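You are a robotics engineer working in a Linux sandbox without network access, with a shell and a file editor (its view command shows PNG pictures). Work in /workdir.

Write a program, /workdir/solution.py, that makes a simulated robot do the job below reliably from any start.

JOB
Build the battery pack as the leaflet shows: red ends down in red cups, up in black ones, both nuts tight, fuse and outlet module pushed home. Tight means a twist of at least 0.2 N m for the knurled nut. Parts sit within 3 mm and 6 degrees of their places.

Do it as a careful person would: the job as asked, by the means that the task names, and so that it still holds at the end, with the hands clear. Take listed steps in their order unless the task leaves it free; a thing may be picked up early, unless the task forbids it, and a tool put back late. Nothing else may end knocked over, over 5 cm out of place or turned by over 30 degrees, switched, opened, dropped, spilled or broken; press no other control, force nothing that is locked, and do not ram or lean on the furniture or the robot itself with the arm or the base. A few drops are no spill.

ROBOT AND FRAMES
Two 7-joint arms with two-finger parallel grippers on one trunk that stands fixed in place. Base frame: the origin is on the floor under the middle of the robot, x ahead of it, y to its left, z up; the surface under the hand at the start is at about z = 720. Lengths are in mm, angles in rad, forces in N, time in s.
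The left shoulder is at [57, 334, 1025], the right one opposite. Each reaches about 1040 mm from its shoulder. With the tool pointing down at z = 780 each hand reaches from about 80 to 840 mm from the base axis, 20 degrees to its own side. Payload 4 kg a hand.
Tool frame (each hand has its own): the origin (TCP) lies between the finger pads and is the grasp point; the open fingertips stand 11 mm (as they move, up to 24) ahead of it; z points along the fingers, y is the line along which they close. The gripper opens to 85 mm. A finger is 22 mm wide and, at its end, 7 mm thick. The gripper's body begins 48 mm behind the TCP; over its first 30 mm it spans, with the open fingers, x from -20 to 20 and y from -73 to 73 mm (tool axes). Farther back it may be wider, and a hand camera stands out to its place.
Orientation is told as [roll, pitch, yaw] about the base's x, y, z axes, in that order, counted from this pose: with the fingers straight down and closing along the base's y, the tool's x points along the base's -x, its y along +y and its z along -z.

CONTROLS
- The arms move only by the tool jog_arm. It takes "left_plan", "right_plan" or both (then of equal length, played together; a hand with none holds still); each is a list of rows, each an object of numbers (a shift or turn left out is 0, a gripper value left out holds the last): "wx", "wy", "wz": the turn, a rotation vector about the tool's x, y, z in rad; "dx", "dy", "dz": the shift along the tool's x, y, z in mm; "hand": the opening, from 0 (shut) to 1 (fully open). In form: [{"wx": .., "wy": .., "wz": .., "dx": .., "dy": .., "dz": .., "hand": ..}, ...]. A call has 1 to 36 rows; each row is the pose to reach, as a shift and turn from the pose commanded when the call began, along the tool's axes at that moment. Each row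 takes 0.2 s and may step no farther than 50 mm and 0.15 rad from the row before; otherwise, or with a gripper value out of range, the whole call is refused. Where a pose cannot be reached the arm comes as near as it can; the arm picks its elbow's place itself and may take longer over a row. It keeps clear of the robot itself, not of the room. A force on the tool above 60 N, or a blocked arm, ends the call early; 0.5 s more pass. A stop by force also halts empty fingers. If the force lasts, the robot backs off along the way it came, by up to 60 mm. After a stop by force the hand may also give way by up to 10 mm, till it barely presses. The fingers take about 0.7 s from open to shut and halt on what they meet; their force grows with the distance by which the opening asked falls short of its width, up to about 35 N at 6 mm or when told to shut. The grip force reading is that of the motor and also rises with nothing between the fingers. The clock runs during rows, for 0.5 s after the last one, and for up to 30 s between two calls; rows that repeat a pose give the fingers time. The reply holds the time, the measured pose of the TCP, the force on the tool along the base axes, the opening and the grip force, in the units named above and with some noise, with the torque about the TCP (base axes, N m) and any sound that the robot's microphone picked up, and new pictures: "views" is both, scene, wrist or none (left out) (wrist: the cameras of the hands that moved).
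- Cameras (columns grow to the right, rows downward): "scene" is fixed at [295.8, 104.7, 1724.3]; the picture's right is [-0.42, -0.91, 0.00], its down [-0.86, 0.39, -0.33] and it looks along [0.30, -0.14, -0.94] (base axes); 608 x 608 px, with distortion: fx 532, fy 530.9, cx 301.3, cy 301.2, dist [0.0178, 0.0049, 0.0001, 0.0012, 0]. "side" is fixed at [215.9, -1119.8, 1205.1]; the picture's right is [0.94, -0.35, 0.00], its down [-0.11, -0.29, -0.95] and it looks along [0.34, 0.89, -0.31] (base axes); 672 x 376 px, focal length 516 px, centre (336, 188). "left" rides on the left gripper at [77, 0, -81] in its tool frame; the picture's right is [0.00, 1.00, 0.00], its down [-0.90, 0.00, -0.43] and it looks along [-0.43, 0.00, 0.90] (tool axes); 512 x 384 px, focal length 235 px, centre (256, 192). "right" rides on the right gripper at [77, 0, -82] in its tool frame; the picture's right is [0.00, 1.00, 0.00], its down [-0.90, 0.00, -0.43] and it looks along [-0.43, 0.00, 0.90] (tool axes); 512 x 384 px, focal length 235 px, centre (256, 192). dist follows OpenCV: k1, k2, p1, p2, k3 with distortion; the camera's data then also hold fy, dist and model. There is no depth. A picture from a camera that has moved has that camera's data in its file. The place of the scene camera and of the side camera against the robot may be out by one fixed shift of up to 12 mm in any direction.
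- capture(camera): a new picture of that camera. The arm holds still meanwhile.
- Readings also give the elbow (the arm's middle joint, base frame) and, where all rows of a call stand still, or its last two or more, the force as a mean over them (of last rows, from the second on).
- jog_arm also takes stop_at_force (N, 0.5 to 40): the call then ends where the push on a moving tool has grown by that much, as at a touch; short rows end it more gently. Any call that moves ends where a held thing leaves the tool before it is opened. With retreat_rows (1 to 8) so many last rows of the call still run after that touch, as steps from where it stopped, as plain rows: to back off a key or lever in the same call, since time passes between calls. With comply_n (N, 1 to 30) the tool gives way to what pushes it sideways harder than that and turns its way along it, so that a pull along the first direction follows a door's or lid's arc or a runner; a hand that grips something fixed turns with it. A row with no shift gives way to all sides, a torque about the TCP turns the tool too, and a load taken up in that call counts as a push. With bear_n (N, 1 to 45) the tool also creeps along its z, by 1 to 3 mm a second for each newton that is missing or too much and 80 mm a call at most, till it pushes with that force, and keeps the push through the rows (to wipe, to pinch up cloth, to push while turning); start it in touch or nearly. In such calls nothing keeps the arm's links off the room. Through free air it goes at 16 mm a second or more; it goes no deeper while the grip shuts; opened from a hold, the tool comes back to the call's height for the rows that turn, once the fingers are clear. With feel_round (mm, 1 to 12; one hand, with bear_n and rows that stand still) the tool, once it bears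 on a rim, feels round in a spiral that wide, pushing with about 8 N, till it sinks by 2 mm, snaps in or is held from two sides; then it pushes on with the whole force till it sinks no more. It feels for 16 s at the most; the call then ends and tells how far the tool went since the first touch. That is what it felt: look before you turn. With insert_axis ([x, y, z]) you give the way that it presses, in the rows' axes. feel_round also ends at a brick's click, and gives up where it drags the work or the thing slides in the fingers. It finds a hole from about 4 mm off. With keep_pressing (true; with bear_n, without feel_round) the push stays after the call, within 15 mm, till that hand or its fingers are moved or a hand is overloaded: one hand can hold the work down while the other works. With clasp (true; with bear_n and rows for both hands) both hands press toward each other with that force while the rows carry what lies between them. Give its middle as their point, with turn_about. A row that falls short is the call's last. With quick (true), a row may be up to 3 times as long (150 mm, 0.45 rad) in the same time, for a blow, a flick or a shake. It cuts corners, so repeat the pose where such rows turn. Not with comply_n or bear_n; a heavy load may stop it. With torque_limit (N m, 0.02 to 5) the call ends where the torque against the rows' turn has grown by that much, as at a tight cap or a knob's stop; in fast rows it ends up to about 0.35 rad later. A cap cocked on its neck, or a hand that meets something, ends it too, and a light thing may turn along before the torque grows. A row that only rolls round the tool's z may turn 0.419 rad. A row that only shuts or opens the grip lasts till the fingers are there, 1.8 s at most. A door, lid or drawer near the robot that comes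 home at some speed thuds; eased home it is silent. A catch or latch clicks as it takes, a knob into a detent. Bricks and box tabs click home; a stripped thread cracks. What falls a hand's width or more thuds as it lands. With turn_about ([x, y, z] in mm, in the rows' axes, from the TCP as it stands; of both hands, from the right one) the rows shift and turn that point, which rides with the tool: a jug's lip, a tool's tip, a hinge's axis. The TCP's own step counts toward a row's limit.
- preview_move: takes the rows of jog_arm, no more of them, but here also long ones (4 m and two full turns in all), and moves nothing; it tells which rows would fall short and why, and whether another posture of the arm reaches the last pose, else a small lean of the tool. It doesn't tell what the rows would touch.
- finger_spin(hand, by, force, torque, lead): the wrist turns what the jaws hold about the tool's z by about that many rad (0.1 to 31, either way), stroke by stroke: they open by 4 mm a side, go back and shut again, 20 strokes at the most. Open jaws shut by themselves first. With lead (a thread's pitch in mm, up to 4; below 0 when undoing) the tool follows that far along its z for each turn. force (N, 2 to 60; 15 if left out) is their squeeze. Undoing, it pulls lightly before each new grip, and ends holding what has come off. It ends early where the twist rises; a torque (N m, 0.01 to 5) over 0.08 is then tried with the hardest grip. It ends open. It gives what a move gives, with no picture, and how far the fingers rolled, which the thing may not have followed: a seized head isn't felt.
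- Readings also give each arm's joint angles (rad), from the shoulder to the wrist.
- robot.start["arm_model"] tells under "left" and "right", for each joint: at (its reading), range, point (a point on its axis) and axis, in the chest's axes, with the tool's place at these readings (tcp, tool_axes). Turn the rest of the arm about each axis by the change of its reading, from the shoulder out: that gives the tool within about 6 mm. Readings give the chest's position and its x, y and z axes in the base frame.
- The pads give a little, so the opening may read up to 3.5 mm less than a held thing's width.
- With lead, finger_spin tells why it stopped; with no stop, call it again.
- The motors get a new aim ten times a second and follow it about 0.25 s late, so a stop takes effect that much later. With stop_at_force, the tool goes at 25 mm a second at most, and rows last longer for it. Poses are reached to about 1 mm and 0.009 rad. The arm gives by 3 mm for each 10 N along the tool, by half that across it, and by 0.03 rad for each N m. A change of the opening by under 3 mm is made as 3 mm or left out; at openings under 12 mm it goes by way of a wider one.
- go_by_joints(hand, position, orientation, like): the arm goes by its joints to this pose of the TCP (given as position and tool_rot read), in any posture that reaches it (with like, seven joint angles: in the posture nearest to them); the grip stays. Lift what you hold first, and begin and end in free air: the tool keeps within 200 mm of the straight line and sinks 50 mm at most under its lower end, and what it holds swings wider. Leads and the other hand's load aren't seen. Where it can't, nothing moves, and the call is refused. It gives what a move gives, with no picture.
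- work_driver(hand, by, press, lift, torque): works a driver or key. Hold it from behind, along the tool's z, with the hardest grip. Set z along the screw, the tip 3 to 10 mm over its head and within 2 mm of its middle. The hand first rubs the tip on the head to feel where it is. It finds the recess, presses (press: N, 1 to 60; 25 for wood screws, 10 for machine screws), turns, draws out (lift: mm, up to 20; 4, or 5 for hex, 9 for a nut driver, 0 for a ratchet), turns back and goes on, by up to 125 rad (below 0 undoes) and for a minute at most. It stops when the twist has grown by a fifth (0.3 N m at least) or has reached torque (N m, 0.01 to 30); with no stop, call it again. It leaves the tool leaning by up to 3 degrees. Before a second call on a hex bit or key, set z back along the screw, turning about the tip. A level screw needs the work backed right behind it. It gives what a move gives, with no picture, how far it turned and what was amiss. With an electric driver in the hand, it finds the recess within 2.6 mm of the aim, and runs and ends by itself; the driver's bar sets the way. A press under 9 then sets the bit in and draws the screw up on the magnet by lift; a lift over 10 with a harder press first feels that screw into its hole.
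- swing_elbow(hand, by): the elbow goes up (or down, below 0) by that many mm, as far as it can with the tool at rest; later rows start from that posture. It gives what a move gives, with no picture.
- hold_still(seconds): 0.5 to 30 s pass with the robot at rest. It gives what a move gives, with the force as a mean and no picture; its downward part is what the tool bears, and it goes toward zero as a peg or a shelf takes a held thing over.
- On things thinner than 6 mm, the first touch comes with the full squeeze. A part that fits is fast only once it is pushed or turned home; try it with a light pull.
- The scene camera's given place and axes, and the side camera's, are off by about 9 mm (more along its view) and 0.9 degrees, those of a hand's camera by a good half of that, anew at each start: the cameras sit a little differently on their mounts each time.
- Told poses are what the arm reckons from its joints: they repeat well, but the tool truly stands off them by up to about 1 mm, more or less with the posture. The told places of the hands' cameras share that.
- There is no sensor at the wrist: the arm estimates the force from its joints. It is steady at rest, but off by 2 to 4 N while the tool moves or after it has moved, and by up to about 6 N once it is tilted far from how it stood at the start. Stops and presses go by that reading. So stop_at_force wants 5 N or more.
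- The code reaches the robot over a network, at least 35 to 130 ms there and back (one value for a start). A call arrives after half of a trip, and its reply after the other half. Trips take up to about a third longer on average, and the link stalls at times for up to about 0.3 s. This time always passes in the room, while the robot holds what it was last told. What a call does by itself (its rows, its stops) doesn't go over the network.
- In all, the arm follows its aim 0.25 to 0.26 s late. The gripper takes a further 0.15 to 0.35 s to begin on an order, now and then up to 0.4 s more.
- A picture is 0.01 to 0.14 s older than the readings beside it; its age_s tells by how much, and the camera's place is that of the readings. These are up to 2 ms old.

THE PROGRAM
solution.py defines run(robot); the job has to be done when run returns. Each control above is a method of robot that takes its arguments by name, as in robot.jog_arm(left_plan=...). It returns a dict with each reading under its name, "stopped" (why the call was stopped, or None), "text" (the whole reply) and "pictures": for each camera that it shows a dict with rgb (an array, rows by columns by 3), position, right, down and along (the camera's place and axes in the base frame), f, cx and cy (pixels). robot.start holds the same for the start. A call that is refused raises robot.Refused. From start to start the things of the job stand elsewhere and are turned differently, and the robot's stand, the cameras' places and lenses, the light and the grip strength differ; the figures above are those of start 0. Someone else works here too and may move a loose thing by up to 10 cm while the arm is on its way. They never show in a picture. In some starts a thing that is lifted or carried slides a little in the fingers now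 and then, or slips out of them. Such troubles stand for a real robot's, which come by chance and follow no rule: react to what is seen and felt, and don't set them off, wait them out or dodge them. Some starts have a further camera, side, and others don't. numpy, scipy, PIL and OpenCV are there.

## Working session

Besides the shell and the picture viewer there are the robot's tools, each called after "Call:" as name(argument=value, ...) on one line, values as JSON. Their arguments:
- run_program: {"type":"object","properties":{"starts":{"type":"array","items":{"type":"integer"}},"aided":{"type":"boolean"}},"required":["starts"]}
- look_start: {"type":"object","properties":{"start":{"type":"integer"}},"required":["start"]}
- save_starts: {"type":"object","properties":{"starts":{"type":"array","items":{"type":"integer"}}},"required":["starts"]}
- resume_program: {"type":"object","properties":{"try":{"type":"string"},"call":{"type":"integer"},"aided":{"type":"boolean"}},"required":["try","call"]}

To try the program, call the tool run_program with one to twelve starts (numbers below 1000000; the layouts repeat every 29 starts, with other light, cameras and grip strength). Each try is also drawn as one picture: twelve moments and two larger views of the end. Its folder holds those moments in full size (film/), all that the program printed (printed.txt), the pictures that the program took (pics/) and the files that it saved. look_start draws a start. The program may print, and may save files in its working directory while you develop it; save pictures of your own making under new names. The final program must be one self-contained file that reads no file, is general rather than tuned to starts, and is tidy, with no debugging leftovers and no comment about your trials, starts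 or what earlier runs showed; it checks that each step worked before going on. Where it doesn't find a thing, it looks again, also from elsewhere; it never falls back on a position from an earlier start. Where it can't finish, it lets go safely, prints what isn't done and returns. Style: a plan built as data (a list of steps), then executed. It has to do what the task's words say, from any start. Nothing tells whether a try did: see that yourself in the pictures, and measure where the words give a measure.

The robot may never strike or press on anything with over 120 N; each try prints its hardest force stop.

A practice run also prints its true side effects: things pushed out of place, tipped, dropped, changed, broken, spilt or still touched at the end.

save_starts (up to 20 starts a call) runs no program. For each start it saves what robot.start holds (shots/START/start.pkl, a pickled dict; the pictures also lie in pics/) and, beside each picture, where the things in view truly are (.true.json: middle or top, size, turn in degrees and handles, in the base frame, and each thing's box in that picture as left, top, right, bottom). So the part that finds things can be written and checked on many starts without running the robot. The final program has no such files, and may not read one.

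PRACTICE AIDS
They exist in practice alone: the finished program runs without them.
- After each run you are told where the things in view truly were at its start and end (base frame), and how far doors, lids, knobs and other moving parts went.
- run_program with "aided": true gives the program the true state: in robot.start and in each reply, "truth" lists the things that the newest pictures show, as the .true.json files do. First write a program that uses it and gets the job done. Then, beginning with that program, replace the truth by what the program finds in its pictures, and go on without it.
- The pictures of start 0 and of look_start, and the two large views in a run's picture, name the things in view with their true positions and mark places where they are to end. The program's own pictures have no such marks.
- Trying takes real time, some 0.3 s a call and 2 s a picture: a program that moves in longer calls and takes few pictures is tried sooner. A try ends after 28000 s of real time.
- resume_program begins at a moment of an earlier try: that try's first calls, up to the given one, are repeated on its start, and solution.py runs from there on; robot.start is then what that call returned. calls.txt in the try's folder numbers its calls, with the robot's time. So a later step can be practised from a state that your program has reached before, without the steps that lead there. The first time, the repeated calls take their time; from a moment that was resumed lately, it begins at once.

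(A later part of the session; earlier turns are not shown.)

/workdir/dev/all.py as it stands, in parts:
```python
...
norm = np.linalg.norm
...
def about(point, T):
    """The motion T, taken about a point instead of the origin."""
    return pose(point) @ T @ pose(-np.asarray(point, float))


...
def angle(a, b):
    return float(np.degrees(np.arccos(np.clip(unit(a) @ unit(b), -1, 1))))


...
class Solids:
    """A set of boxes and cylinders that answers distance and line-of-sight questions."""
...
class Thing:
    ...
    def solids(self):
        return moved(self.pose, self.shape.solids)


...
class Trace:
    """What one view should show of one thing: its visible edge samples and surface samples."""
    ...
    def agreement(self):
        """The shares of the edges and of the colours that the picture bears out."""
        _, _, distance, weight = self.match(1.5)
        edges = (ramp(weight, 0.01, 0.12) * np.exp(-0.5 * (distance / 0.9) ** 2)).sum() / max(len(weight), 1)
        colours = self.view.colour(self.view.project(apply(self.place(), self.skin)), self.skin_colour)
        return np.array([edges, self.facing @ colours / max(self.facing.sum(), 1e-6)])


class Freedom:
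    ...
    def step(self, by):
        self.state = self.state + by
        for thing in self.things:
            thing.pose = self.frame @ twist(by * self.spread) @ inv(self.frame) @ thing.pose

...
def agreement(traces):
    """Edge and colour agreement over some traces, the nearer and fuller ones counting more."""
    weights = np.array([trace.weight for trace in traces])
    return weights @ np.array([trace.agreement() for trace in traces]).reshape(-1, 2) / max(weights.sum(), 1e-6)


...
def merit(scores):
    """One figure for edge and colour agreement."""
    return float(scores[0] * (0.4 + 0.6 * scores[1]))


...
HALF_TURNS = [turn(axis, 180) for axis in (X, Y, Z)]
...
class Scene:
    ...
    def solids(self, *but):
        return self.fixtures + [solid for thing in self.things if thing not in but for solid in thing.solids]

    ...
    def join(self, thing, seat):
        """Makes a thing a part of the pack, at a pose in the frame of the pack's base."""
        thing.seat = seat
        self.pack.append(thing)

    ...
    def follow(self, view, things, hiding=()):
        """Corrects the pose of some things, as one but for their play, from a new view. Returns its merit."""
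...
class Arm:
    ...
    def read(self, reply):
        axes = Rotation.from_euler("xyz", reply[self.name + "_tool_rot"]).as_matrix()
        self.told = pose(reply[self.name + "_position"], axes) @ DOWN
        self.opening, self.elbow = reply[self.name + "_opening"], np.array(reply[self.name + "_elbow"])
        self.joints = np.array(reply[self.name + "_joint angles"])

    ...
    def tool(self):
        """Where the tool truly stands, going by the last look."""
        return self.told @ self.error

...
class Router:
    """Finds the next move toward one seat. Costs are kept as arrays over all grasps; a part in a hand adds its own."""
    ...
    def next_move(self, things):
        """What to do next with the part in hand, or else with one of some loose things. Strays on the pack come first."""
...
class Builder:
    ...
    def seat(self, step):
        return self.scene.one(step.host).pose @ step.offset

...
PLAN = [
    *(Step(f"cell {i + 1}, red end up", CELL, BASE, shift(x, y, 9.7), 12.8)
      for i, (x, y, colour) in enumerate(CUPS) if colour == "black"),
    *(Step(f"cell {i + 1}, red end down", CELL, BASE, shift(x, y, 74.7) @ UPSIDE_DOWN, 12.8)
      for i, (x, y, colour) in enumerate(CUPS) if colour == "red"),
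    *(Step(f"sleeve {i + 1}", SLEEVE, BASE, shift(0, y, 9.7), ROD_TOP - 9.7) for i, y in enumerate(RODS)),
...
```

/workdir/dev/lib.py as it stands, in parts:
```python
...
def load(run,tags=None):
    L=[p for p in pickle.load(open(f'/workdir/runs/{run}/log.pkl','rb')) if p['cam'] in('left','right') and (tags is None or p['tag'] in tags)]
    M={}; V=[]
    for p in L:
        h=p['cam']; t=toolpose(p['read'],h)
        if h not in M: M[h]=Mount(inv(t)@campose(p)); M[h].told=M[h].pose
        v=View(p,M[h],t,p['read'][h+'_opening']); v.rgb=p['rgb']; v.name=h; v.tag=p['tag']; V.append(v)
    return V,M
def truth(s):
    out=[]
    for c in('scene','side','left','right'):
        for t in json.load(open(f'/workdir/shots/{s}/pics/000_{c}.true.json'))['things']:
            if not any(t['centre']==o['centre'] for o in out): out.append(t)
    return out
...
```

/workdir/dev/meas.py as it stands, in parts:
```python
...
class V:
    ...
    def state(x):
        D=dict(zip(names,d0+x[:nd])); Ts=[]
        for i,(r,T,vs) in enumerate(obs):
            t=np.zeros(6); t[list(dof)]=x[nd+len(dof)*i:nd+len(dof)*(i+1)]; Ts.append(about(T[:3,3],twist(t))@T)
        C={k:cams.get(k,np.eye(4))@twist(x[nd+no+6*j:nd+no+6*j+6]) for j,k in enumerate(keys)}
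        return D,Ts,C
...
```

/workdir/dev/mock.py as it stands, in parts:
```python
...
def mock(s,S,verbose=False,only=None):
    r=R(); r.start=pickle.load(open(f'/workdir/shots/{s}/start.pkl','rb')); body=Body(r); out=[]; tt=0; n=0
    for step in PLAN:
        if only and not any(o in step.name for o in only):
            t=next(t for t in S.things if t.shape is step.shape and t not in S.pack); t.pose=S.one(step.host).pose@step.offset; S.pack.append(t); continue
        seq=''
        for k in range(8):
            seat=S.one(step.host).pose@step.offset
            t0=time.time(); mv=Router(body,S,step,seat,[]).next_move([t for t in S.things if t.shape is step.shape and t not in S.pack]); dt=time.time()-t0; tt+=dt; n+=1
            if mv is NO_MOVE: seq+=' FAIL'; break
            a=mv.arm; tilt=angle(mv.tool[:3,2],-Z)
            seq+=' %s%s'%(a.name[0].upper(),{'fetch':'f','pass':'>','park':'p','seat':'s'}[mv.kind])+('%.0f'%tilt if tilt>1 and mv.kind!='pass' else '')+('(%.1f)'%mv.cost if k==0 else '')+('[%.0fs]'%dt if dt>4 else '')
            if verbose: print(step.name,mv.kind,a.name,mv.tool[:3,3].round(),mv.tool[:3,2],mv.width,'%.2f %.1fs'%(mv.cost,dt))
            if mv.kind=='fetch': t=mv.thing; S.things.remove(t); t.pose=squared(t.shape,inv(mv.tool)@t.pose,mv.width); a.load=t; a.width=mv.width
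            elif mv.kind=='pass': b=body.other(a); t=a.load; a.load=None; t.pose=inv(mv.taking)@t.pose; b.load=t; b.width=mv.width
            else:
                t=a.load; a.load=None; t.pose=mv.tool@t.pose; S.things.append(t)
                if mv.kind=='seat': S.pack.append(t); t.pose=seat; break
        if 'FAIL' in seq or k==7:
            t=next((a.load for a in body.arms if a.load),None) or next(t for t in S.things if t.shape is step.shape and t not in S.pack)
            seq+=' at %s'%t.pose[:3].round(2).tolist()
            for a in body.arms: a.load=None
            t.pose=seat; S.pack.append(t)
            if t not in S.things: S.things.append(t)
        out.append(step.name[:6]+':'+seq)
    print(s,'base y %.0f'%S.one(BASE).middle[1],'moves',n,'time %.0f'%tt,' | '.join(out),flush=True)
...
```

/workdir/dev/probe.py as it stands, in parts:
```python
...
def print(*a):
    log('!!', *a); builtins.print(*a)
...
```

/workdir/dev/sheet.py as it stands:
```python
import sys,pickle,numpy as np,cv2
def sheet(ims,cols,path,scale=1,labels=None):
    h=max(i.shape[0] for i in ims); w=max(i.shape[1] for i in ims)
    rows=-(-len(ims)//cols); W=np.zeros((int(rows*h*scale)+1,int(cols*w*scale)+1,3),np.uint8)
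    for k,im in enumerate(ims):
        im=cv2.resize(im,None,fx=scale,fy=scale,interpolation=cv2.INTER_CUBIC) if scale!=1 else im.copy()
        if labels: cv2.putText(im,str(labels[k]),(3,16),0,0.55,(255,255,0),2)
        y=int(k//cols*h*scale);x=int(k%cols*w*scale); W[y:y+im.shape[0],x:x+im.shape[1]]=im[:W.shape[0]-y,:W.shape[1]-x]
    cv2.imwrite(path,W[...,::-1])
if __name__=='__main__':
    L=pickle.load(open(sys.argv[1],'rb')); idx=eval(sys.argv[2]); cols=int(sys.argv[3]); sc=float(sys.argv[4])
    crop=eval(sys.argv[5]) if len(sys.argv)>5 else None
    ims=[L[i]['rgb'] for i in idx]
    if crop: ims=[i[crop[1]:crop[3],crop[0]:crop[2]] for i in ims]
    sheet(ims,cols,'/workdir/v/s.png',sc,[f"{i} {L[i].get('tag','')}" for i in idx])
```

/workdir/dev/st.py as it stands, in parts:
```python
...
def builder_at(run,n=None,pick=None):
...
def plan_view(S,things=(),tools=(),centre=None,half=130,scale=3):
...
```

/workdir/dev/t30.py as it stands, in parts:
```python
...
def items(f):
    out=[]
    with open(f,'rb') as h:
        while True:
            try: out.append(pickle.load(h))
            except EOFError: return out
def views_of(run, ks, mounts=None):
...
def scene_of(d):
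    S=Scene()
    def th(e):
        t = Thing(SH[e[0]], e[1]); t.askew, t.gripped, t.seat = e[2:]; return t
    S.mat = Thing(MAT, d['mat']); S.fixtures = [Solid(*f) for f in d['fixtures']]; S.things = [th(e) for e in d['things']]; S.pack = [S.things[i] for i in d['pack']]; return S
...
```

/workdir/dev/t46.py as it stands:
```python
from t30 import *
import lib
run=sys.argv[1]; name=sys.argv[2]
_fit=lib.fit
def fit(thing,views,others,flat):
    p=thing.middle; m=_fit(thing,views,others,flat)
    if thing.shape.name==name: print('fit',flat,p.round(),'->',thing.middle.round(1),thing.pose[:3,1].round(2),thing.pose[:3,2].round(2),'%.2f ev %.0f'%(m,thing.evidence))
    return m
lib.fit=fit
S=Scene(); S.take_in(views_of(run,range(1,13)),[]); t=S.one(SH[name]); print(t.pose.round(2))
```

```bash
cd /workdir/dev; export OMP_NUM_THREADS=1; python t46.py 013_start4 "blue link" > o1.txt 2>&1 & python t46.py 015_start46 "blue link" > o2.txt 2>&1; wait; cat o1.txt o2.txt; python - <<'E'
import pickle
from lib import *
for s in (4,17,24):
    m,fx,th=pickle.load(open('S%d.pkl'%s,'rb'))
    print(s,[(n,p[:3].round(2).tolist(),a) for n,p,a in th if n=='blue link' or (s==24 and n in('cell','board'))])
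print([ (t['name'],t['centre'],t.get('turn')) for t in truth(4) if 'link' in t['name']])
E
```

```text
fit True [ 772. -323.  737.] -> [ 769.8 -320.5  737. ] [0. 1. 0.] [ 0. -0.  1.] 0.57 ev 232
fit True [ 774. -322.  737.] -> [ 767.5 -323.1  737. ] [-1. -0. -0.] [-0.  0.  1.] 0.25 ev 32
fit True [ 769. -326.  737.] -> [ 778.9 -323.9  737. ] [-0.68 -0.74  0.  ] [0. 0. 1.] 0.10 ev -67
fit True [ 768. -322.  737.] -> [ 763.1 -322.1  737. ] [-0.49  0.87 -0.  ] [-0.  0.  1.] 0.12 ev -53
fit True [ 772. -322.  737.] -> [ 770.  -320.6  737. ] [-0. -1. -0.] [-0.  0. -1.] 0.21 ev 16
fit True [ 768. -321.  737.] -> [ 771.8 -323.2  737. ] [-1. -0. -0.] [-0.  0. -1.] 0.10 ev -164
fit True [ 748. -317.  737.] -> [ 766.1 -320.5  737. ] [ 0. -1. -0.] [ 0. -0.  1.] 0.33 ev 78
fit True [ 767. -297.  737.] -> [ 768.9 -308.3  737. ] [-0.99 -0.14 -0.  ] [-0. -0.  1.] 0.09 ev -71
fit True [ 745. -312.  758.] -> [ 750.8 -316.2  757.5] [-0.  0.  1.] [ 1.   -0.01  0.  ] 0.05 ev -194
fit True [ 745. -321.  737.] -> [ 751.  -320.6  737. ] [0. 1. 0.] [ 0. -0. -1.] 0.07 ev -185
fit True [ 743. -319.  758.] -> [ 751.8 -323.3  757.5] [-0. -0.  1.] [0.96 0.29 0.  ] 0.04 ev -191
fit True [ 768. -294.  758.] -> [ 768.1 -300.2  757.5] [-0.  0.  1.] [ 0.01 -1.    0.  ] 0.08 ev -124
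fit False [ 770. -320.  737.] -> [ 769.9 -320.5  736.9] [0. 1. 0.] [ 0. -0.  1.] 0.57 ev 232
[[   1.      0.      0.    769.94]
 [  -0.      1.     -0.   -320.46]
 [  -0.      0.      1.    732.  ]
 [   0.      0.      0.      1.  ]]
fit True [ 755. -327.  737.] -> [ 755.6 -327.6  737. ] [-0.86  0.51  0.  ] [-0. -0.  1.] 0.64 ev 329
fit True [ 758. -329.  737.] -> [ 756.6 -330.8  737. ] [-0.51 -0.86 -0.  ] [-0. -0.  1.] 0.36 ev 119
fit True [ 751. -325.  737.] -> [ 757.3 -325.   737. ] [-0.7   0.71 -0.  ] [-0.  0.  1.] 0.22 ev 14
fit True [ 755. -328.  737.] -> [ 755.7 -327.6  737. ] [-0.86  0.51  0.  ] [ 0.  0. -1.] 0.23 ev 45
fit True [ 754. -333.  737.] -> [ 756.7 -326.9  737. ] [-0.73 -0.68  0.  ] [-0.  0.  1.] 0.17 ev -23
fit True [ 754. -329.  737.] -> [ 756.6 -330.8  737. ] [-0.51 -0.86 -0.  ] [-0.  0. -1.] 0.12 ev -132
fit True [ 730. -318.  737.] -> [ 743.7 -323.2  737. ] [-0.51 -0.86 -0.  ] [-0. -0.  1.] 0.17 ev -22
fit True [ 728. -319.  758.] -> [ 741.1 -319.7  757.5] [-0.  0.  1.] [ 0.93 -0.37  0.  ] 0.10 ev -136
fit False [ 756. -328.  737.] -> [ 755.5 -327.4  737.4] [-0.86  0.5   0.  ] [-0.   -0.01  1.  ] 0.64 ev 329
[[   0.51   -0.86   -0.    755.65]
 [   0.86    0.51   -0.   -327.58]
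 [   0.      0.      1.    732.  ]
 [   0.      0.      0.      1.  ]]
4 [('blue link', [[1.0, 0.0, 0.0, 769.94], [-0.0, 1.0, -0.0, -320.46], [-0.0, 0.0, 1.0, 732.0]], False)]
17 [('blue link', [[0.51, -0.86, -0.0, 755.65], [0.86, 0.51, -0.0, -327.58], [0.0, 0.0, 1.0, 732.0]], False)]
24 [('board', [[1.0, 0.0, 0.0, 669.04], [-0.0, 1.0, -0.0, -249.99], [-0.0, 0.0, 1.0, 740.0]], False), ('blue link', [[-0.07, -1.0, -0.0, 741.98], [1.0, -0.07, 0.0, -275.1], [-0.0, 0.0, 1.0, 732.0]], False), ('cell', [[1.0, -0.01, 0.0, 609.69], [0.01, 1.0, -0.0, 62.08], [-0.0, 0.0, 1.0, 732.0]], False), ('cell', [[1.0, -0.0, 0.0, 754.12], [0.0, 1.0, -0.0, 341.81], [-0.0, 0.0, 1.0, 732.0]], False), ('cell', [[1.0, 0.01, 0.0, 649.24], [-0.01, 1.0, -0.0, 280.99], [-0.0, 0.0, 1.0, 732.0]], False), ('cell', [[1.0, -0.0, 0.0, 564.1], [0.0, 1.0, -0.0, 395.45], [-0.0, 0.0, 1.0, 732.0]], False), ('cell', [[1.0, 0.0, 0.0, 715.38], [-0.0, 1.0, -0.0, 375.94], [-0.0, 0.0, 1.0, 732.0]], False), ('cell', [[1.0, -0.0, 0.0, 600.74], [0.0, 1.0, 0.0, -6.92], [-0.0, -0.0, 1.0, 732.0]], False), ('cell', [[1.0, -0.0, -0.0, 812.36], [0.0, 1.0, -0.0, 252.6], [0.0, 0.0, 1.0, 732.0]], False), ('cell', [[0.0, 0.07, 1.0, 836.55], [-0.0, 1.0, -0.07, 404.16], [-1.0, 0.0, 0.0, 728.88]], False)]
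[('red link', [736.0, -227.0, 737.0], None), ('blue link', [770.0, -320.0, 737.0], None), ('black link', [770.0, -390.0, 737.0], None)]
```

```bash
cd /workdir; for s in 54 55 57; do echo == $s; grep -nE "^(DROP|STOCK|!!|RESULT|STEP)|v[0-9]+ follow" runs/018_start$s/log.txt | cut -c1-150 | grep -B2 -A4 -E "missing \['" | head -24; done
```

```text
== 54
79:DROP cell row 9 of 11 [ 737. -105.  839.]
81:!! cell 5, red end up: test drop
98:STOCK missing ['cell'] hold[550  41 752] boar[ 670 -349  752] red [ 606 -256  737] blue[ 770 -302  737] blac[ 779 -374  737] fuse[ 793 -220  740]/9
101:   v59 follow cell merit 0.55 moved [-0.02  0.06  0.  ] 0.00 err [ 0.02  0.   -0.02]
106:!! cell 5, red end up: the left hand did not get there
122:!! cell 5, red end up: stopped in row 5 (left hand): the arm was blocked; the commanded pose is now the measured one
143:!! cell 5, red end up: stopped in row 2 (left hand): the arm was blocked; the commanded pose is now the measured one
== 55
150:DROP cell row 13 of 15 [738. -31. 890.]
155:!! cell 3, red end down: test drop
172:STOCK missing ['cell'] hold[550  90 752] boar[ 670 -300  752] red [ 635 -142  737] blue[ 770 -270  737] blac[ 743 -331  737] cell[808  13 764] cel
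175:   v64 follow cell merit 0.72 moved [0.03 0.32 0.  ] 4.30 err [ 0.    0.01 -0.08]
198:   v68 follow base merit 0.45 moved [-0.41  0.44  0.  ] 0.07 err [ 0.25  0.01 -0.54]
201:!! cell 3, red end down: the cell may have slid in the fingers
216:   v72 follow base merit 0.51 moved [-0.19  0.06  0.  ] 0.09 err [ 0.78 -0.   -0.78]
--
275:   v105 follow cell merit 0.25 moved [ 1.9  -0.36  0.33] 7.63 err [ 0.03 -0.    0.02]
276:!! cell 3, red end down: the cell is not where it was
296:STOCK missing ['cell'] hold[550  90 752] boar[ 670 -300  752] red [ 628 -143  737] blue[ 770 -270  737] blac[ 743 -331  737] cell[808  13 764] cel
299:   v130 follow cell merit 0.67 moved [0.54 0.24 0.  ] 0.69 err [-0.01  0.01  0.02]
325:   v134 follow base merit 0.54 moved [-0.07  0.51  0.  ] 0.15 err [ 0.13  0.01 -0.56]
328:!! cell 3, red end down: the cell may have slid in the fingers
330:RESULT cell 3, red end down False troubles 6
== 57
153:DROP cell row 13 of 15 [700. -52. 842.]
155:!! cell 6, red end up: test drop
173:STOCK missing ['cell'] hold[550  90 752] boar[ 670 -300  752] red [ 780 -166  737] blue[ 754 -265  737] blac[ 770 -340  737] fuse[ 876 -140  728]/
176:   v94 follow cell merit 0.63 moved [-0.2  -0.11  0.  ] 0.01 err [-0.02 -0.    0.04]
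181:!! cell 6, red end up: the left hand did not get there
197:   v97 follow base merit 0.66 moved [0.59 0.51 0.  ] 0.10 err [ 0.14  0.01 -0.21]
200:   v98 follow base merit 0.66 moved [ 0. -0.  0.] 0.06 err [ 0.17  0.   -0.23]
```

```bash
cd /workdir/dev; export OMP_NUM_THREADS=1; (python t38.py 018_start54 35 12 cell > o1.txt 2>&1;  python t38.py 018_start57 70 12 cell >> o1.txt 2>&1) & python t38.py 018_start55 40 12 cell > o2.txt 2>&1; wait; grep -v "^   " o1.txt o2.txt | cut -c1-420; sed -n 99,145p ../runs/018_start54/log.txt | cut -c1-200
```

```text
o1.txt:fit cell True [869. 213. 729.] [1. 0. 0.] -> [868.7 212.7 728.9] [1. 0. 0.] 0.56  all 0.56 6
o1.txt:fit cell True [504. 343. 729.] [-0.  1.  0.] -> [503.8 343.6 728.9] [-0.  1.  0.] 0.59  all 0.56 5
o1.txt:fit cell True [597. 298. 764.] [ 0. -0.  1.] -> [597.3 297.6 764.5] [ 0. -0.  1.] 0.69  all 0.69 4
o1.txt:fit cell True [863.  83. 752.] [-0. -0.  1.] -> [862.6  83.3 752.5] [-0. -0.  1.] 0.63  all 0.64 6
o1.txt:fit cell True [512. 238. 764.] [-0. -0.  1.] -> [512.3 238.2 764.5] [-0. -0.  1.] 0.63  all 0.63 4
o1.txt:fit cell False [ 740. -104.  764.] [-0.  0.  1.] -> [ 738.2 -103.7  773.7] [ 0. -0.  1.] 0.66 vol 0.25 all 0.67 8
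o1.txt:cpu 8 [] [('holder', array([550.,  40., 752.]), array([-0., -0.,  1.])), ('board', array([ 670., -350.,  752.]), array([-0.,  0.,  1.])), ('red link', array([ 606., -256.,  737.]), array([-0.,  0.,  1.])), ('blue link', array([ 770., -302.,  737.]), array([ 0., -0.,  1.])), ('black link', array([ 779., -375.,  737.]), array([ 0., -0.,  1.])), ('fuse', array([ 793., -220.,  740.]), array([1.  , 0.06, 0.  ])), (
o1.txt:fit cell True [571. 233. 764.] [-0. -0.  1.] -> [570.5 233.4 764.5] [-0. -0.  1.] 0.70  all 0.66 6
o1.txt:fit cell True [701.  93. 764.] [-0. -0.  1.] -> [701.4  93.4 764.5] [-0. -0.  1.] 0.66  all 0.69 8
o1.txt:fit cell True [671. 401. 729.] [0.07 1.   0.  ] -> [670.7 401.5 728.9] [0.07 1.   0.  ] 0.62  all 0.62 4
o1.txt:fit cell True [659. 213. 764.] [-0. -0.  1.] -> [658.7 213.4 764.5] [-0. -0.  1.] 0.63  all 0.67 6
o1.txt:fit cell False [703. -54. 764.] [0. 0. 1.] -> [703.2 -54.3 774.2] [-0.03  0.02  1.  ] 0.60 vol 0.19 all 0.59 9
o1.txt:cpu 9 [] [('holder', array([551.,  89., 752.]), array([-0., -0.,  1.])), ('board', array([ 670., -301.,  752.]), array([0., 0., 1.])), ('red link', array([ 780., -166.,  737.]), array([-0.,  0.,  1.])), ('blue link', array([ 754., -266.,  737.]), array([ 0., -0.,  1.])), ('black link', array([ 770., -341.,  737.]), array([0., 0., 1.])), ('fuse', array([ 876., -140.,  728.]), array([-0.5 , -0.86,  0.  ])), ('ce
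o2.txt:fit cell True [808.  13. 764.] [-0. -0.  1.] -> [808.2  12.7 764.5] [-0. -0.  1.] 0.68  all 0.67 9
o2.txt:fit cell True [512. 298. 764.] [-0. -0.  1.] -> [512.  297.8 764.5] [-0. -0.  1.] 0.61  all 0.61 4
o2.txt:fit cell True [539. 224. 764.] [-0. -0.  1.] -> [539.2 223.7 764.5] [ 0. -0.  1.] 0.68  all 0.70 6
o2.txt:cpu 43 [] [('holder', array([550.,  90., 752.]), array([ 0., -0.,  1.])), ('board', array([ 670., -300.,  752.]), array([0., 0., 1.])), ('red link', array([ 635., -142.,  737.]), array([-0.,  0.,  1.])), ('blue link', array([ 770., -270.,  737.]), array([-0., -0.,  1.])), ('black link', array([ 743., -331.,  737.]), array([ 0., -0.,  1.])), ('cell', array([808.,  13., 764.]), array([-0., -0.,  1.])), ('cell', 
 MOVE fetch left cost 1.7 [590.7 297.8 804.5] z [ 0.37 -0.   -0.93] y [-0.01 -1.   -0.  ] 18.0 1.0s
   #146 t266.3 jog_arm {'quick': True} L [590.  297.1 840.1] r5 e[-0.7 -0.7  0.6]/0.31 F[-0.9 -0.6  0.2] o38.1 q7 1.0 E[ 286  153 1332]
   v59 follow cell merit 0.55 moved [-0.02  0.06  0.  ] 0.00 err [ 0.02  0.   -0.02]
   #148 t269.4 jog_arm {'stop_at_force': 10} L [590.7 298.4 805.6] r5 e[0.  0.5 1.1]/0.16 F[ 1.7 -1.8  1.8] o38.1
   #149 t270.8 jog_arm  L [590.2 298.5 805.5] r1 e[-0.5  0.6  1. ]/0.21 F[ 1.5 -0.7  1.3] o18.0
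 MOVE seat left cost 0.3 [734.8 -96.8 815.2] z [ 0.19 -0.33 -0.93] y [-0.87 -0.5  -0.  ] None 0.0s
   #151 t275.1 jog_arm {'quick': True} L [ 738.4 -102.6  874.9] r15 e[ 3.6 -5.8 32.9]/2.48 F[-1.7  0.5 28.9] o18.0 q7 0.9 E[ 373   97 1183]
!! cell 5, red end up: the left hand did not get there
   #152 t276.2 jog_arm  L [736.4 -97.3 892.4] r3 e[ -2.    5.3 -32.5]/2.62 F[ 1.7 -1.4  0.4] o18.0
   #154 t278.5 jog_arm {'quick': True} L [693.2 -53.5 918. ] r3 e[ 0.5 -0.2  0.3]/0.11 F[0.3 0.6 0.8] o18.0 q7 0.2 E[ 353   92 1211] R [ 591.5 -398.6  939.7] r3 e[-0.9 -2.6 -0.2]/0.32 F[ 1.2 -1.5 -1. 
   #155 t279.8 jog_arm {'quick': True} L [649.   -9.2 943.5] r3 e[-0.1  0.1  0.4]/0.10 F[ 0.2  0.9 -1. ] o18.0 q7 -0.3 E[ 327   82 1235] R [ 587.1 -269.1  923.6] r3 e[-0.6 -1.3  0.7]/0.18 F[ 0.5 -1.1 
   #156 t281.4 swing_elbow {'hand': 'right', 'by': 300} R [ 587.2 -269.4  923.7]  F[-0.1 -1.3  1. ] o85.3 q7 1.5 E[ 274 -430 1373]
   #157 t282.7 jog_arm {'quick': True} L [619.7  19.8 959.9] r3 e[-0.3 -0.2 -0.1]/0.24 F[-0.3 -0.3 -1.5] o18.0 q7 -0.7 E[ 309   73 1246] R [ 582.5 -140.1  905.9] r3 e[-0.4 -0.4  0.1]/0.54 F[ 0.2 -1.2 
   #158 t285.0 swing_elbow {'hand': 'right', 'by': 300} R [ 582.4 -139.6  905.7]  F[ 0.4 -2.   0.1] o85.3 q7 2.4 E[ 348 -438 1312]
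   #159 t285.8 jog_arm {'quick': True} L [619.8  19.6 959.9] r1 e[-0.2 -0.4 -0.1]/0.33 F[ 0.7  0.7 -1.5] o18.0 q7 -0.7 E[ 309   73 1247] R [581.3 -97.2 900.5] r1 e[-0.1 -0.3  0.3]/0.53 F[1.2 0.  0.2] 
   #160 t287.1 swing_elbow {'hand': 'right', 'by': 300} R [581.2 -97.1 900.4]  F[1.3 0.3 0.8] o85.3 q7 2.7 E[ 381 -423 1281]
   v60 EXAM cell merit 0.27 off [-0.13  0.03 -0.14  0.14] far 0.60 [ 1.59 -0.03 -3.23 -6.01]
 MOVE seat left cost 0.9 [736.2 -94.8 810.9] z [ 0.12 -0.46 -0.88] y [-0.97 -0.26 -0.  ] None 0.0s
   #164 t290.0 jog_arm {'quick': True} L [646.4  -5.5 944.5] r2 e[ 0.6  0.1 -0.6]/0.48 F[0.  2.6 1. ] o18.0 q7 -0.3 E[ 330   88 1238] R [ 543.3 -202.5  923.2] r2 e[-0.4  1.1  0.1]/0.18 F[0.2 1.5 0.8] 
   #165 t292.0 jog_arm {'quick': True} L [671.8 -31.  930. ] r2 e[ 0.2  0.1 -0.3]/0.19 F[-0.4  2.4 -0.3] o18.0 q7 0.1 E[ 347  101 1231] R [ 506.4 -309.3  946.1] r2 e[0.2 0.9 0.2]/0.39 F[ 0.1 -0.2  0.5
   #166 t293.7 jog_arm {'quick': True} L [696.5 -55.7 914.1] r2 e[-0.9  0.9 -1.3]/0.34 F[ 0.7 -1.4 -0.8] o18.0 q7 0.5 E[ 370  133 1230] R [ 468.8 -416.4  968.6] r2 e[ 0.1  0.3 -0. ]/0.51 F[0.6 0.3 0.5
   #167 t295.8 jog_arm {'quick': True} L [ 741.7 -100.5  872.6] r5 e[ 5.5 -5.7 34.9]/2.85 F[1.1 1.3 2.2] o18.0 q7 1.0 E[ 419  188 1192] R [ 449.9 -470.3  980.3] r5 e[-0.1 -0.3  0.3]/0.32 F[ 1.1 -0.4  
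      > stopped in row 5 (left hand): the arm was blocked {'stops so far': 1} 
!! cell 5, red end up: stopped in row 5 (left hand): the arm was blocked; the commanded pose is now the measured one
   #168 t297.7 jog_arm  L [ 741.6 -100.1  923. ] r3 e[-0.1  0.4  0.4]/0.25 F[ 0.   0.8 -1.8] o18.0
      >  {'stops so far': 1} 
   #170 t299.6 jog_arm {'quick': True} L [714.8 -74.3 931.5] r2 e[ 0.2 -0.7  0.5]/0.28 F[ 0.   1.6 -1.7] o18.0 q7 0.6 E[ 390  165 1227] R [ 487.8 -364.9  958.7] r2 e[ 0.6 -1.1  0.1]/0.22 F[1.4 0.  1.4
      >  {'stops so far': 1} 
   #171 t300.8 jog_arm {'quick': True} L [687.5 -47.5 939.6] r2 e[-0.1 -0.6  0.3]/0.40 F[0.1 0.4 0.2] o18.0 q7 0.2 E[ 368  150 1247] R [ 524.7 -257.4  937.6] r2 e[ 0.1 -0.2  0.6]/0.36 F[ 0.8 -1.5  0. 
      >  {'stops so far': 1} 
   #172 t302.0 jog_arm {'quick': True} L [659.8 -20.1 948.3] r2 e[-0.8  0.   0.7]/0.28 F[ 0.1 -0.3 -0.4] o18.0 q7 -0.2 E[ 348  134 1261] R [ 562.4 -151.2  915.7] r2 e[ 0.5 -0.5  0.4]/0.07 F[ 1.1 -0.6 
      >  {'stops so far': 1} 
   #173 t303.4 jog_arm {'quick': True} L [619.9  19.3 960.1] r3 e[-0.1 -0.7  0.1]/0.26 F[-1.5  0.2  1.8] o18.0 q7 -0.8 E[ 318  112 1276] R [580.  -97.4 904.3] r3 e[-0.6 -0.  -0.1]/0.20 F[-0.1 -0.5 -0.
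      >  {'stops so far': 1} 
   v62 EXAM cell merit 0.43 off [ 0.71  0.04  0.1  -0.5 ] far 0.67 [ 1.12 -0.04 -1.23 -5.05]
 MOVE seat left cost 1.3 [729.7 -98.  808.5] z [ 0.47 -0.28 -0.84] y [-0.5  -0.86 -0.  ] None 0.0s
   #177 t306.2 jog_arm {'quick': True} L [656.5 -19.6 937.4] r2 e[-0.  -0.1  0.2]/0.10 F[0.1 0.  0.5] o18.0 q7 -0.5 E[ 309  108 1282] R [ 543.6 -202.9  925.8] r2 e[ 0.5  1.  -0.2]/0.35 F[ 1.1 -0.1  0.
      >  {'stops so far': 1} 
   #178 t307.3 jog_arm {'quick': True} L [693.1 -58.  914.1] r2 e[ 0.   0.8 -0.2]/0.04 F[ 0.2 -0.6 -1.1] o18.0 q7 -0.1 E[ 307  105 1281] R [ 505.4 -310.2  947.4] r2 e[-0.5  0.1 -0.2]/0.41 F[-0.1 -0.7 
      >  {'stops so far': 1} 
   #179 t308.6 jog_arm {'quick': True} L [729.8 -98.2 891.7] r2 e[ 0.1 -0.2  0.2]/0.32 F[ 1.1 -0.2  0.3] o18.0 q7 0.2 E[ 316  101 1269] R [ 469.3 -417.1  969.9] r2 e[ 0.7 -0.3  0.7]/0.32 F[ 1.6 -0.8 -
      >  {'stops so far': 1} 
   #180 t310.1 jog_arm {'quick': True} L [ 737.4 -103.6  870.3] r2 e[ 7.7 -5.6 35. ]/3.15 F[ 0.1 -0.4  2. ] o18.0 q7 0.3 E[ 322  102 1262] R [ 450.2 -470.   980.4] r2 e[0.2 0.  0.4]/0.23 F[0.3 0.6 0.1
      > stopped in row 2 (left hand): the arm was blocked {'stops so far': 2} 
!! cell 5, red end up: stopped in row 2 (left hand): the arm was blocked; the commanded pose is now the measured one
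   #181 t311.4 jog_arm  L [ 738.  -103.1  918.8] r3 e[ 0.6  0.5 -1.5]/0.15 F[ 1.3 -1.  -0.2] o18.0
      >  {'stops so far': 2} 
```

```bash
cd /workdir/dev; grep "^cpu" o2.txt | tr '(' '\n' | grep -A2 cell | tr -d '\n' | sed 's/array//g' | cut -c1-900; echo; grep "^   " o2.txt | tr '\n' ' '; sed -n 150,156p ../runs/018_start55/log.txt | cut -c1-200; sed -i "s/'pass':'>','park':'p','seat':'s'/'hand_over':'>','park':'p','deliver':'s','push':'!'/; s/mv.kind!='pass'/mv.kind!='hand_over'/; s/mv.kind=='pass'/mv.kind=='hand_over'/; s/mv.kind=='seat'/mv.kind=='deliver'/" mock.py; cat t50.py t51.py t47.py t49.py
```

```text
'cell', [808.,  13., 764.]), [-0., -0.,  1.])), 'cell', [512., 298., 764.]), [-0., -0.,  1.])), 'cell', [539., 224., 764.]), [ 0., -0.,  1.])), --'cell', [736., -19., 779.]), [ 0.09, -0.28, -0.96]))]

   review 2.2s    __init__ 2.7s    __init__ 2.5s    guesses 0.1s    detect 0.4s    __init__ 2.6s    __init__ 2.6s    guesses 0.1s    detect 0.7s    __init__ 4.8s    __init__ 5.1s    guesses 0.1s    tumbled 0.6s    detect 17.6s DROP cell row 13 of 15 [738. -31. 890.]
   #123 t168.8 jog_arm {'quick': True} L [545.7 215.8 930.3] r3 e[ 0.7 -0.7 -0.7]/0.12 F[-0.4  1.7 -1.4] o30.0 q7 0.2 E[ 341  414 1327] R [613.1 -37.1 905.4] r3 e[ 0.1 -0.   0.5]/0.18 F[ 1.8 -3.2  1.6
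   #124 t169.9 jog_arm {'quick': True} L [505.3 325.7 951.8] r3 e[ 1.   0.6 -0.1]/0.43 F[-0.8 -1.1 -0.7] o30.0 q7 0.4 E[ 262  391 1389] R [647.4 -35.2 905. ] r3 e[0.4 0.1 0.1]/0.15 F[ 0.9 -1.9  3.1] o
   #125 t171.3 jog_arm {'quick': True} L [463.5 433.9 973.4] r3 e[-0.1  0.1  0.5]/0.14 F[ 1.   0.2 -1.1] o30.0 q7 0.7 E[ 204  366 1419] R [681.3 -33.2 905.3] r3 e[0.3 0.4 0.4]/0.21 F[-0.7 -1.5  1.6] o
   #126 t174.5 jog_arm {'quick': True} L [449.6 471.1 979.9] r9 e[-0.4  1.1  0. ]/0.29 F[ 0.3 -0.1 -1.8] o30.0 q7 0.8 E[ 189  360 1424] R [737.3 -31.  890.6] r9 e[-0.4 -0.3  0.3]/0.20 F[ 0.  -1.   1.5
!! cell 3, red end down: test drop
   #127 t175.7 jog_arm  R [737.5 -31.6 938.9] r3 e[-0.  -0.8 -1.5]/0.34 F[-0.9 -0.3 -1.1] o42.8
from st import *
ims=[]
for run,name in (('018_start57','sleeve'),('018_start53','cell'),('018_start56','holder')):
    sts=[s for s in items(f'/workdir/runs/{run}/states.pkl') if s]
    n=[s['n'] for s in sts if not any(a['load'] for a in s['arms'])][-1]
    b=builder_at(run,n); t=[t for t in b.scene.loose if t.shape.name==name][-1]; print(t.pose.round(2)); ims.append(plan_view(b.scene,[t],scale=2))
cv2.imwrite('../v/m.jpg',np.hstack(ims))
from st import *
for run,name in (('018_start57','sleeve'),('018_start53','cell'),('018_start56','holder')):
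    sts=[s for s in items(f'/workdir/runs/{run}/states.pkl') if s]
    n=[s['n'] for s in sts if not any(a['load'] for a in s['arms'])][-1]
    b=builder_at(run,n); t=[t for t in b.scene.loose if t.shape.name==name][-1]; R=b.relief(t); G,W,C=grasps_of(t.shape); print(name,len(G))
    for arm in b.body.arms:
      for tip,yaw in [(0,0),(0,20),(0,-20),(0,40),(0,-40),(13,0)]:
        skew = about(t.middle, turn(np.cross(t.middle - arm.shoulder, Z), tip) @ turn(Z, yaw))
        T=(settled(t.shape,skew@t.pose)@t.shape.twins)[None]@G[:,None]; w=np.broadcast_to(W[:,None],T.shape[:2]); ok=T[...,2,2]<-.5; T,w=T[ok],w[ok]; c=[len(T)]
        ok=np.isfinite(np.maximum(arm.strain(T,5),arm.strain(shift(z=25)@T,5))); T,w=T[ok],w[ok]; c.append(len(T))
        for W0 in np.unique(w):
            U=T[w==W0]; c.append('| w%.0f'%W0); e=R.excess(U,hand_points(round(W0+6))[0],1); e2=R.excess(U,hand_points(round(W0))[0],0); e=np.maximum(e,e2); c.append('fing %d (%.1f)'%((e<-1).sum(),e.min()))
            e3=R.excess(U,hand_points(round(W0+12))[1],6); c.append('body %d both %d best %.1f'%((e3<-5).sum(),((e3<-5)&(e<-1)).sum(),e3[e<-1].min(initial=99)))
        print('  ',arm.name,tip,yaw,*c)
from t30 import *
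import re
for run in sys.argv[1:]:
    L=open('/workdir/runs/%s/log.txt'%run).read().split('\n'); ks={}; on=False
    for l in L:
        if 'MOVE fetch' in l: on=True
        m=re.search(r'v(\d+) follow (.*) merit',l)
        if m and on: ks[int(m[1])]=m[2]; on=False
    out=[]
    for v in views_of(run,ks):
        S=scene_of(v.state); a=v.state['arms'][0 if np.allclose(v.state['arms'][0]['told'],v.tool) else 1]; v.mount.pose=a['mount']
        t=min((t for t in S.loose if t.shape.name==ks[v.k]),key=lambda t:norm(t.middle-v.tool[:3,3]))
        if t.shape in (CELL,SLEEVE,HOLDER): continue
        s0=S.follow(v,[t]); p=t.pose; sc=[]
        for ax in (X,Y,Z):
            t.pose=p@about(t.shape.middle,turn(ax,180)); v.error.pose=np.eye(4); sc.append(S.follow(v,[t]))
        out.append('%s%d z%.0f %.2f|%s'%(t.shape.name[:3],v.k,angle(p[:3,2],Z),s0,' '.join('%.2f'%s for s in sc)))
    print(run,'; '.join(out),flush=True)
from st import *
b=builder_at('018_start52',337); step=PLAN[7]; mv=Router(b.body,b.scene,step,b.seat(step),[]).next_move([])
g,t=mv.arm,b.body.other(mv.arm); goals={g:(mv.tool,None),t:(mv.tool@mv.taking@shift(z=-STANDOFF),34)}
C={a:Body.course(a,*goals[a],b.relief(),0) for a in goals}
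for w in [(0,0),(2,0),(6,0),(0,2),(0,4),(0,8),(0,12)]:
    W=dict(zip(C,w)); n=max(W[a]+len(C[a][0]) for a in C)
    P={a:([a.target]*W[a]+C[a][0]+C[a][0][-1:]*n)[:n] for a in C}
    print(w,[int(nearest_approach([[x],[y]])) for x,y in zip(*P.values())])
```

```bash
cd /workdir/dev; export OMP_NUM_THREADS=1; cat > t52.py <<'E'
from st import *
ims=[]
for run,name in (('018_start57','sleeve'),('018_start53','cell'),('018_start56','holder')):
    sts=[s for s in items(f'/workdir/runs/{run}/states.pkl') if s]
    n=[s['n'] for s in sts if not any(a['load'] for a in s['arms'])][-1]
    b=builder_at(run,n); T=[t for t in b.scene.loose if t.shape.name==name]; t=T[-1]; step=next(s for s in PLAN if s.shape is t.shape and s.name not in b.done)
    print(run,n,step.name)
    for k in range(3):
        t0=time.process_time(); mv=Router(b.body,b.scene,step,b.seat(step),[]).next_move([t])
        print('  ',mv.kind,'%.1f'%mv.cost,'%.1fs'%(time.process_time()-t0),mv.kind and (mv.arm.name,mv.tool[:3,3].round(),mv.tool[:3,2],None if mv.taking is None else mv.taking[:3,3]))
        if k==0: ims.append(plan_view(b.scene,[t],[(mv.tool,mv.width)]+([(mv.taking@mv.tool,0)] if mv.kind=='push' else []) if mv.kind else [],scale=2))
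        if mv.kind!='push': break
        t.pose=mv.taking@t.pose
cv2.imwrite('../v/m.jpg',np.hstack(ims))
E
python t52.py; python mock.py 0,13 2>&1 | cut -c1-700
```

```text
018_start57 940 sleeve 2
   push 16.2 1.8s ('right', array([ 775., -162.,  770.]), array([ 0.21, -0.12, -0.97]), array([21.  , 36.37,  0.  ]))
   fetch 13.2 1.2s ('right', array([799., -87., 756.]), array([ 0.29, -0.06, -0.96]), None)
018_start53 1236 cell 8, red end down
   fetch 37.0 3.3s ('left', array([919., -19., 742.]), array([ 0.72, -0.12, -0.68]), None)
018_start56 569 holder
   push 10.7 6.0s ('right', array([650., -37., 761.]), array([ 0.,  0., -1.]), array([ -7.29, -41.36,   0.  ]))
   push 8.1 3.4s ('right', array([ 684., -278.,  761.]), array([ 0.,  0., -1.]), array([-21.  ,  36.37,   0.  ]))
   fetch 3.8 0.9s ('right', array([ 618., -157.,  754.]), array([ 0.02,  0.07, -1.  ]), None)
0 base y -40 moves 42 time 33 cell 1: Rf22(1.4) Rs22 | cell 2: Lf6(0.8) Ls6 | cell 5: Lf16(1.0) Ls16 | cell 6: Lf12(0.8) Ls12 | cell 3: Lf(3.0) L> Rs12 | cell 4: Lf(4.1) L> Rs4 | cell 7: Lf12(3.4) L> Rs4 | cell 8: Lf(4.1) L> Rs | sleeve: Lf8(1.3) Ls8 | sleeve: Rf52(3.4) Rs52 | holder: Rf16(1.1) Rs16 | red li: Rf16(3.1) Rs16 | black : Rf2(1.3) Rs2 | blue l: Rf8(2.1) Rs8 | board: Rf8(1.5) Rs8 | nut 1: Lf4(2.4) Ls4 | nut 2: Rf(0.2) Rs | fuse: Rf45(5.0) Rs45 | outlet: Rf4(1.0) Rs4
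13 base y 10 moves 42 time 18 cell 1: Lf8(0.6) Ls8 | cell 2: Lf(0.3) Ls | cell 5: Lf12(0.7) Ls12 | cell 6: Lf6(0.4) Ls6 | cell 3: Lf(3.3) L> Rs16 | cell 4: Lf(4.3) L> Rs8 | cell 7: Rf30(4.8) R> Ls16 | cell 8: Lf16(6.3) L> Rs8 | sleeve: Lf6(1.1) Ls6 | sleeve: Rf60(2.8) Rs60 | holder: Lf16(1.3) Ls16 | red li: Rf22(4.0) Rs22 | black : Rf8(2.5) Rs8 | blue l: Rf16(3.2) Rs16 | board: Rf16(2.2) Rs16 | nut 1: Lf(0.7) Ls | nut 2: Rf2(1.1) Rs2 | fuse: Rf45(5.5) Rs45 | outlet: Rf22(1.9) Rs22
```

View /workdir/v/m.jpg

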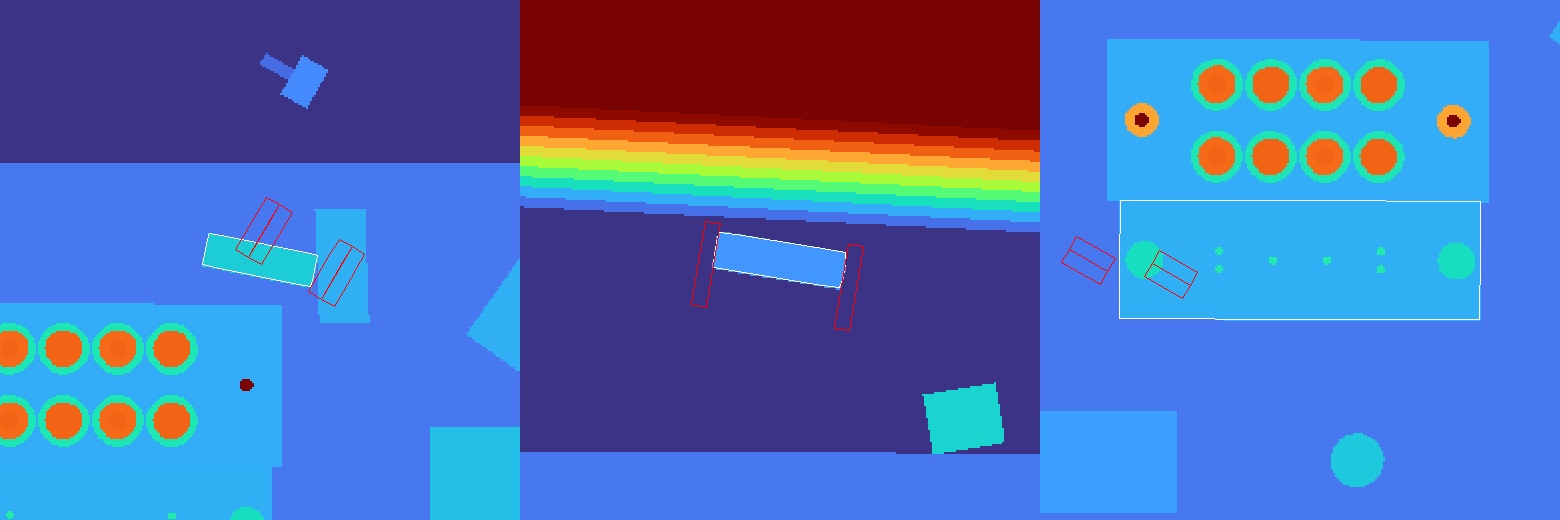

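```bash
cd /workdir/dev; export OMP_NUM_THREADS=1; cat > t53.py <<'E'
from t30 import *
import re
for run in sys.argv[1:]:
    L=open('/workdir/runs/%s/log.txt'%run).read().split('\n'); ks={}; on=False
    for l in L:
        if 'MOVE fetch' in l: on=True
        m=re.search(r'v(\d+) follow (.*) merit',l)
        if m and on: ks[int(m[1])]=m[2]; on=False
    out=[]
    for v in views_of(run,ks):
        S=scene_of(v.state); a=v.state['arms'][0 if np.allclose(v.state['arms'][0]['told'],v.tool) else 1]; v.mount.pose=a['mount']
        t=min((t for t in S.loose if t.shape.name==ks[v.k]),key=lambda t:norm(t.middle-v.tool[:3,3]))
        s0=S.follow(v,[t]); p=t.pose; sc=[]
        for w in [np.eye(4)]+HALF_TURNS:
            t.pose=p@about(t.shape.middle,w); sc.append(merit(Trace(v,t,Solids(S.solids(t))).agreement()))
        if max(sc[1:])>sc[0]+.03: out.append('%s%d z%.0f %s'%(t.shape.name[:3],v.k,angle(p[:3,2],Z),' '.join('%.2f'%s for s in sc)))
    print(run,len(ks),'; '.join(out),flush=True)
E
python t53.py $(cd ../runs; ls -d 015* 018* 017*) > o1.txt 2>&1 & head -40 fake.py; timeout 400 python fake.py 5 2>&1 | tail -8 | cut -c1-300; wait; cat o1.txt
```

```text
"""python fake.py layout [event ...]: runs solution.py against a kinematic stand-in."""
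import sys,os,pickle,time
os.makedirs('/tmp/fake%s'%sys.argv[1],exist_ok=True); os.chdir('/tmp/fake%s'%sys.argv[1]); os.system('rm -f *')
exec(compile(open('/workdir/solution.py').read(),'/workdir/solution.py','exec'))
SHP={s.name:s for s in PARTS}
RGB={None:(.6,.6,.62),'mat':(.43,.58,.69),'wood':(.62,.48,.36),'blue':(.15,.25,.75),'red':(.8,.15,.13),'green':(.2,.5,.25),'yellow':(.85,.72,.2),'orange':(.9,.4,.1),'white':(.9,.9,.9),'ivory':(.9,.9,.88),'grey':(.7,.7,.7),'metal':(.72,.72,.74),'knurl':(.6,.6,.6),'black':(.12,.12,.13)}
def render(frame,solids,spots):
    u,v=np.meshgrid(np.arange(512)-255.5,np.arange(384)-191.5); D=np.dstack([u/235,v/235,0*u+1])@frame[:3,:3].T; o=frame[:3,3]
    depth=np.where(D[...,2]<0,(720-o[2])/np.minimum(D[...,2],-1e-6),1e5); img=np.zeros((384,512,3))+RGB['wood']
    for s in solids:
        L=apply(inv(frame),solid_hull(s._replace(round=False),1000))
        if (L[:,2]<1).all(): continue
        if (L[:,2]<1).any(): lo,hi=(0,0),(512,384)
        else: px=L[:,:2]/L[:,2:]*235+[256,192]; lo=np.clip(px.min(0)-1,0,[512,384]).astype(int); hi=np.clip(px.max(0)+2,0,[512,384]).astype(int)
        sl=slice(lo[1],hi[1]),slice(lo[0],hi[0]); d=D[sl]@s.frame[:3,:3]
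        if not d.size: continue
        d[np.abs(d)<1e-9]=1e-9; p=apply(inv(s.frame),o); a,b=(-s.half-p)/d,(s.half-p)/d; en=np.minimum(a,b); ax=en.argmax(2); t0,t1=en.max(2),np.maximum(a,b).min(2)
        n=-np.sign(d)*np.eye(3)[ax]
        if s.round:
            q=(d[...,:2]**2).sum(2); m=-(d[...,:2]@p[:2])/q; sp=m*m-(p[:2]@p[:2]-s.half[0]**2)/q; sp=np.sign(sp)*np.sqrt(np.abs(sp))
            side=m-sp>t0; t0=np.maximum(t0,m-sp); t1=np.minimum(t1,m+sp); n=np.where(side[...,None],(p+d*t0[...,None])*[1,1,0]/s.half[0],n)
        hit=(t0<t1)&(t0>0)&(t0<depth[sl]); depth[sl][hit]=t0[hit]; img[sl][hit]=np.outer(0.72+0.28*(n[hit]@s.frame[:3,:3].T@unit([.3,.2,1])),RGB[s.colour])
    W=o+D*depth[...,None]
    for c,r in spots:
        m=(np.abs(W[...,0]-c[0])<r)&(np.abs(W[...,1]-c[1])<r); m[m]=norm(W[m]-c,axis=1)<r; img[m]*=0.45
    return (np.clip(cv2.GaussianBlur(img,(0,0),0.6)+np.random.randn(384,512,3)*0.008,0,1)*255).astype(np.uint8)
class Fake:
    class Refused(Exception): pass
    def __init__(s,layout,events):
        s.start=pickle.load(open(f'/workdir/shots/{layout}/start.pkl','rb')); s.A={n:Arm(n,s.start) for n in('left','right')}; s.t=0; s.events=events; s.picks=0; s.n=0
        for a in s.A.values(): a.loadp=None; a.true=a.told_mount@twist([2,-1,2,.003,-.004,.002])
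        m,fx,th=pickle.load(open(f'/workdir/dev/S{layout}.pkl','rb')); s.mat=m; s.things=[Thing(SHP[n],p) for n,p,_ in th]
        f=fx[len(MAT.solids)].frame; s.fixed=moved(m,MAT.solids)+moved(f@shift(-10,0,-6),LEAFLET.solids); s.steps=list(PLAN)
    def one(s,shape): return next(t for t in s.things if t.shape is shape)
    def host(s,st): return s.one(BASE).pose@{'base':np.eye(4),'holder':shift(z=64.7),'board':shift(z=84.7)}[st.host.name]
    def reply(s,stopped=None,text=''):
        r=dict(clock=s.t,stopped=stopped,text=text)
        for n,a in s.A.items():
            q=np.array(a.joint_angles(a.told)); out=unit(a.spans(a.told))
            r.update({n+'_position':a.told[:3,3].tolist(),n+'_tool_rot':Rotation.from_matrix((a.told@DOWN)[:3,:3]).as_euler('xyz').tolist(),n+'_opening':a.opening,n+'_force':[0,0,0],n+'_mean force':[0,0,0],n+'_finger_force':0,n+'_joint angles':q,n+'_elbow':a.shoulder+out*300+Z*200})
    reply = getattr(self.robot, control)(**arguments)
  File "/workdir/dev/fake.py", line 46, in capture
    F=a.told@a.told_mount; return dict(stopped=None,text='',pictures={camera:dict(rgb=render(a.told@a.true,so,spots),position=F[:3,3],right=F[:3,0],down=F[:3,1],along=F[:3,2],f=235.,cx=256.,cy=192.)})
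                                                                                      ~~~~~~^^^^^^^^^^^^^^^^^^^^^^^^
  File "/workdir/dev/fake.py", line 22, in render
    hit=(t0<t1)&(t0>0)&(t0<depth[sl]); depth[sl][hit]=t0[hit]; img[sl][hit]=np.outer(0.72+0.28*(n[hit]@s.frame[:3,:3].T@unit([.3,.2,1])),RGB[s.colour])
                                                                                                                                         ~~~^^^^^^^^^^
KeyError: 'copper'
015_start44 21 
015_start46 19 
015_start47 21 
015_start48 20 
015_start49 12 
015_start50 23 
015_start51 19 
015_start59 15 
015_start60 22 
Traceback (most recent call last):
  File "/workdir/dev/t53.py", line 10, in <module>
    for v in views_of(run,ks):
             ~~~~~~~~^^^^^^^^
  File "/workdir/dev/t30.py", line 11, in views_of
    for e in items((run if run[0]=='/' else '/workdir/runs/'+run)+'/views.pkl'):
             ~~~~~^^^^^^^^^^^^^^^^^^^^^^^^^^^^^^^^^^^^^^^^^^^^^^^^^^^^^^^^^^^^^
  File "/workdir/dev/t30.py", line 5, in items
    with open(f,'rb') as h:
         ~~~~^^^^^^^^
FileNotFoundError: [Errno 2] No such file or directory: '/workdir/runs/017_start13/views.pkl'
```

```bash
cd /workdir/dev; sed -i "s/RGB={None/RGB={'copper':(.8,.5,.3),None/" fake.py; export OMP_NUM_THREADS=1; (timeout 280 python fake.py 5 2>&1 | tail -8 | cut -c1-300) & python t53.py $(cd ../runs; ls -d 018*); wait
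```

```text
018_start52 16 
018_start53 30 boa299 z0 0.49 0.00 0.00 0.78; boa312 z0 0.49 0.00 0.00 0.79
018_start54 14 
018_start55 10 
018_start56 15 
018_start57 17 
real 130 [0.0, 0.1, 0.1, 0.1, 0.1, 0.0, 0.0, 0.1, 0.1, 0.1, 0.1, 0.4, 0.3, 0.3, 0.1, 5.5, 5.5, 0.1, 0.1]
```

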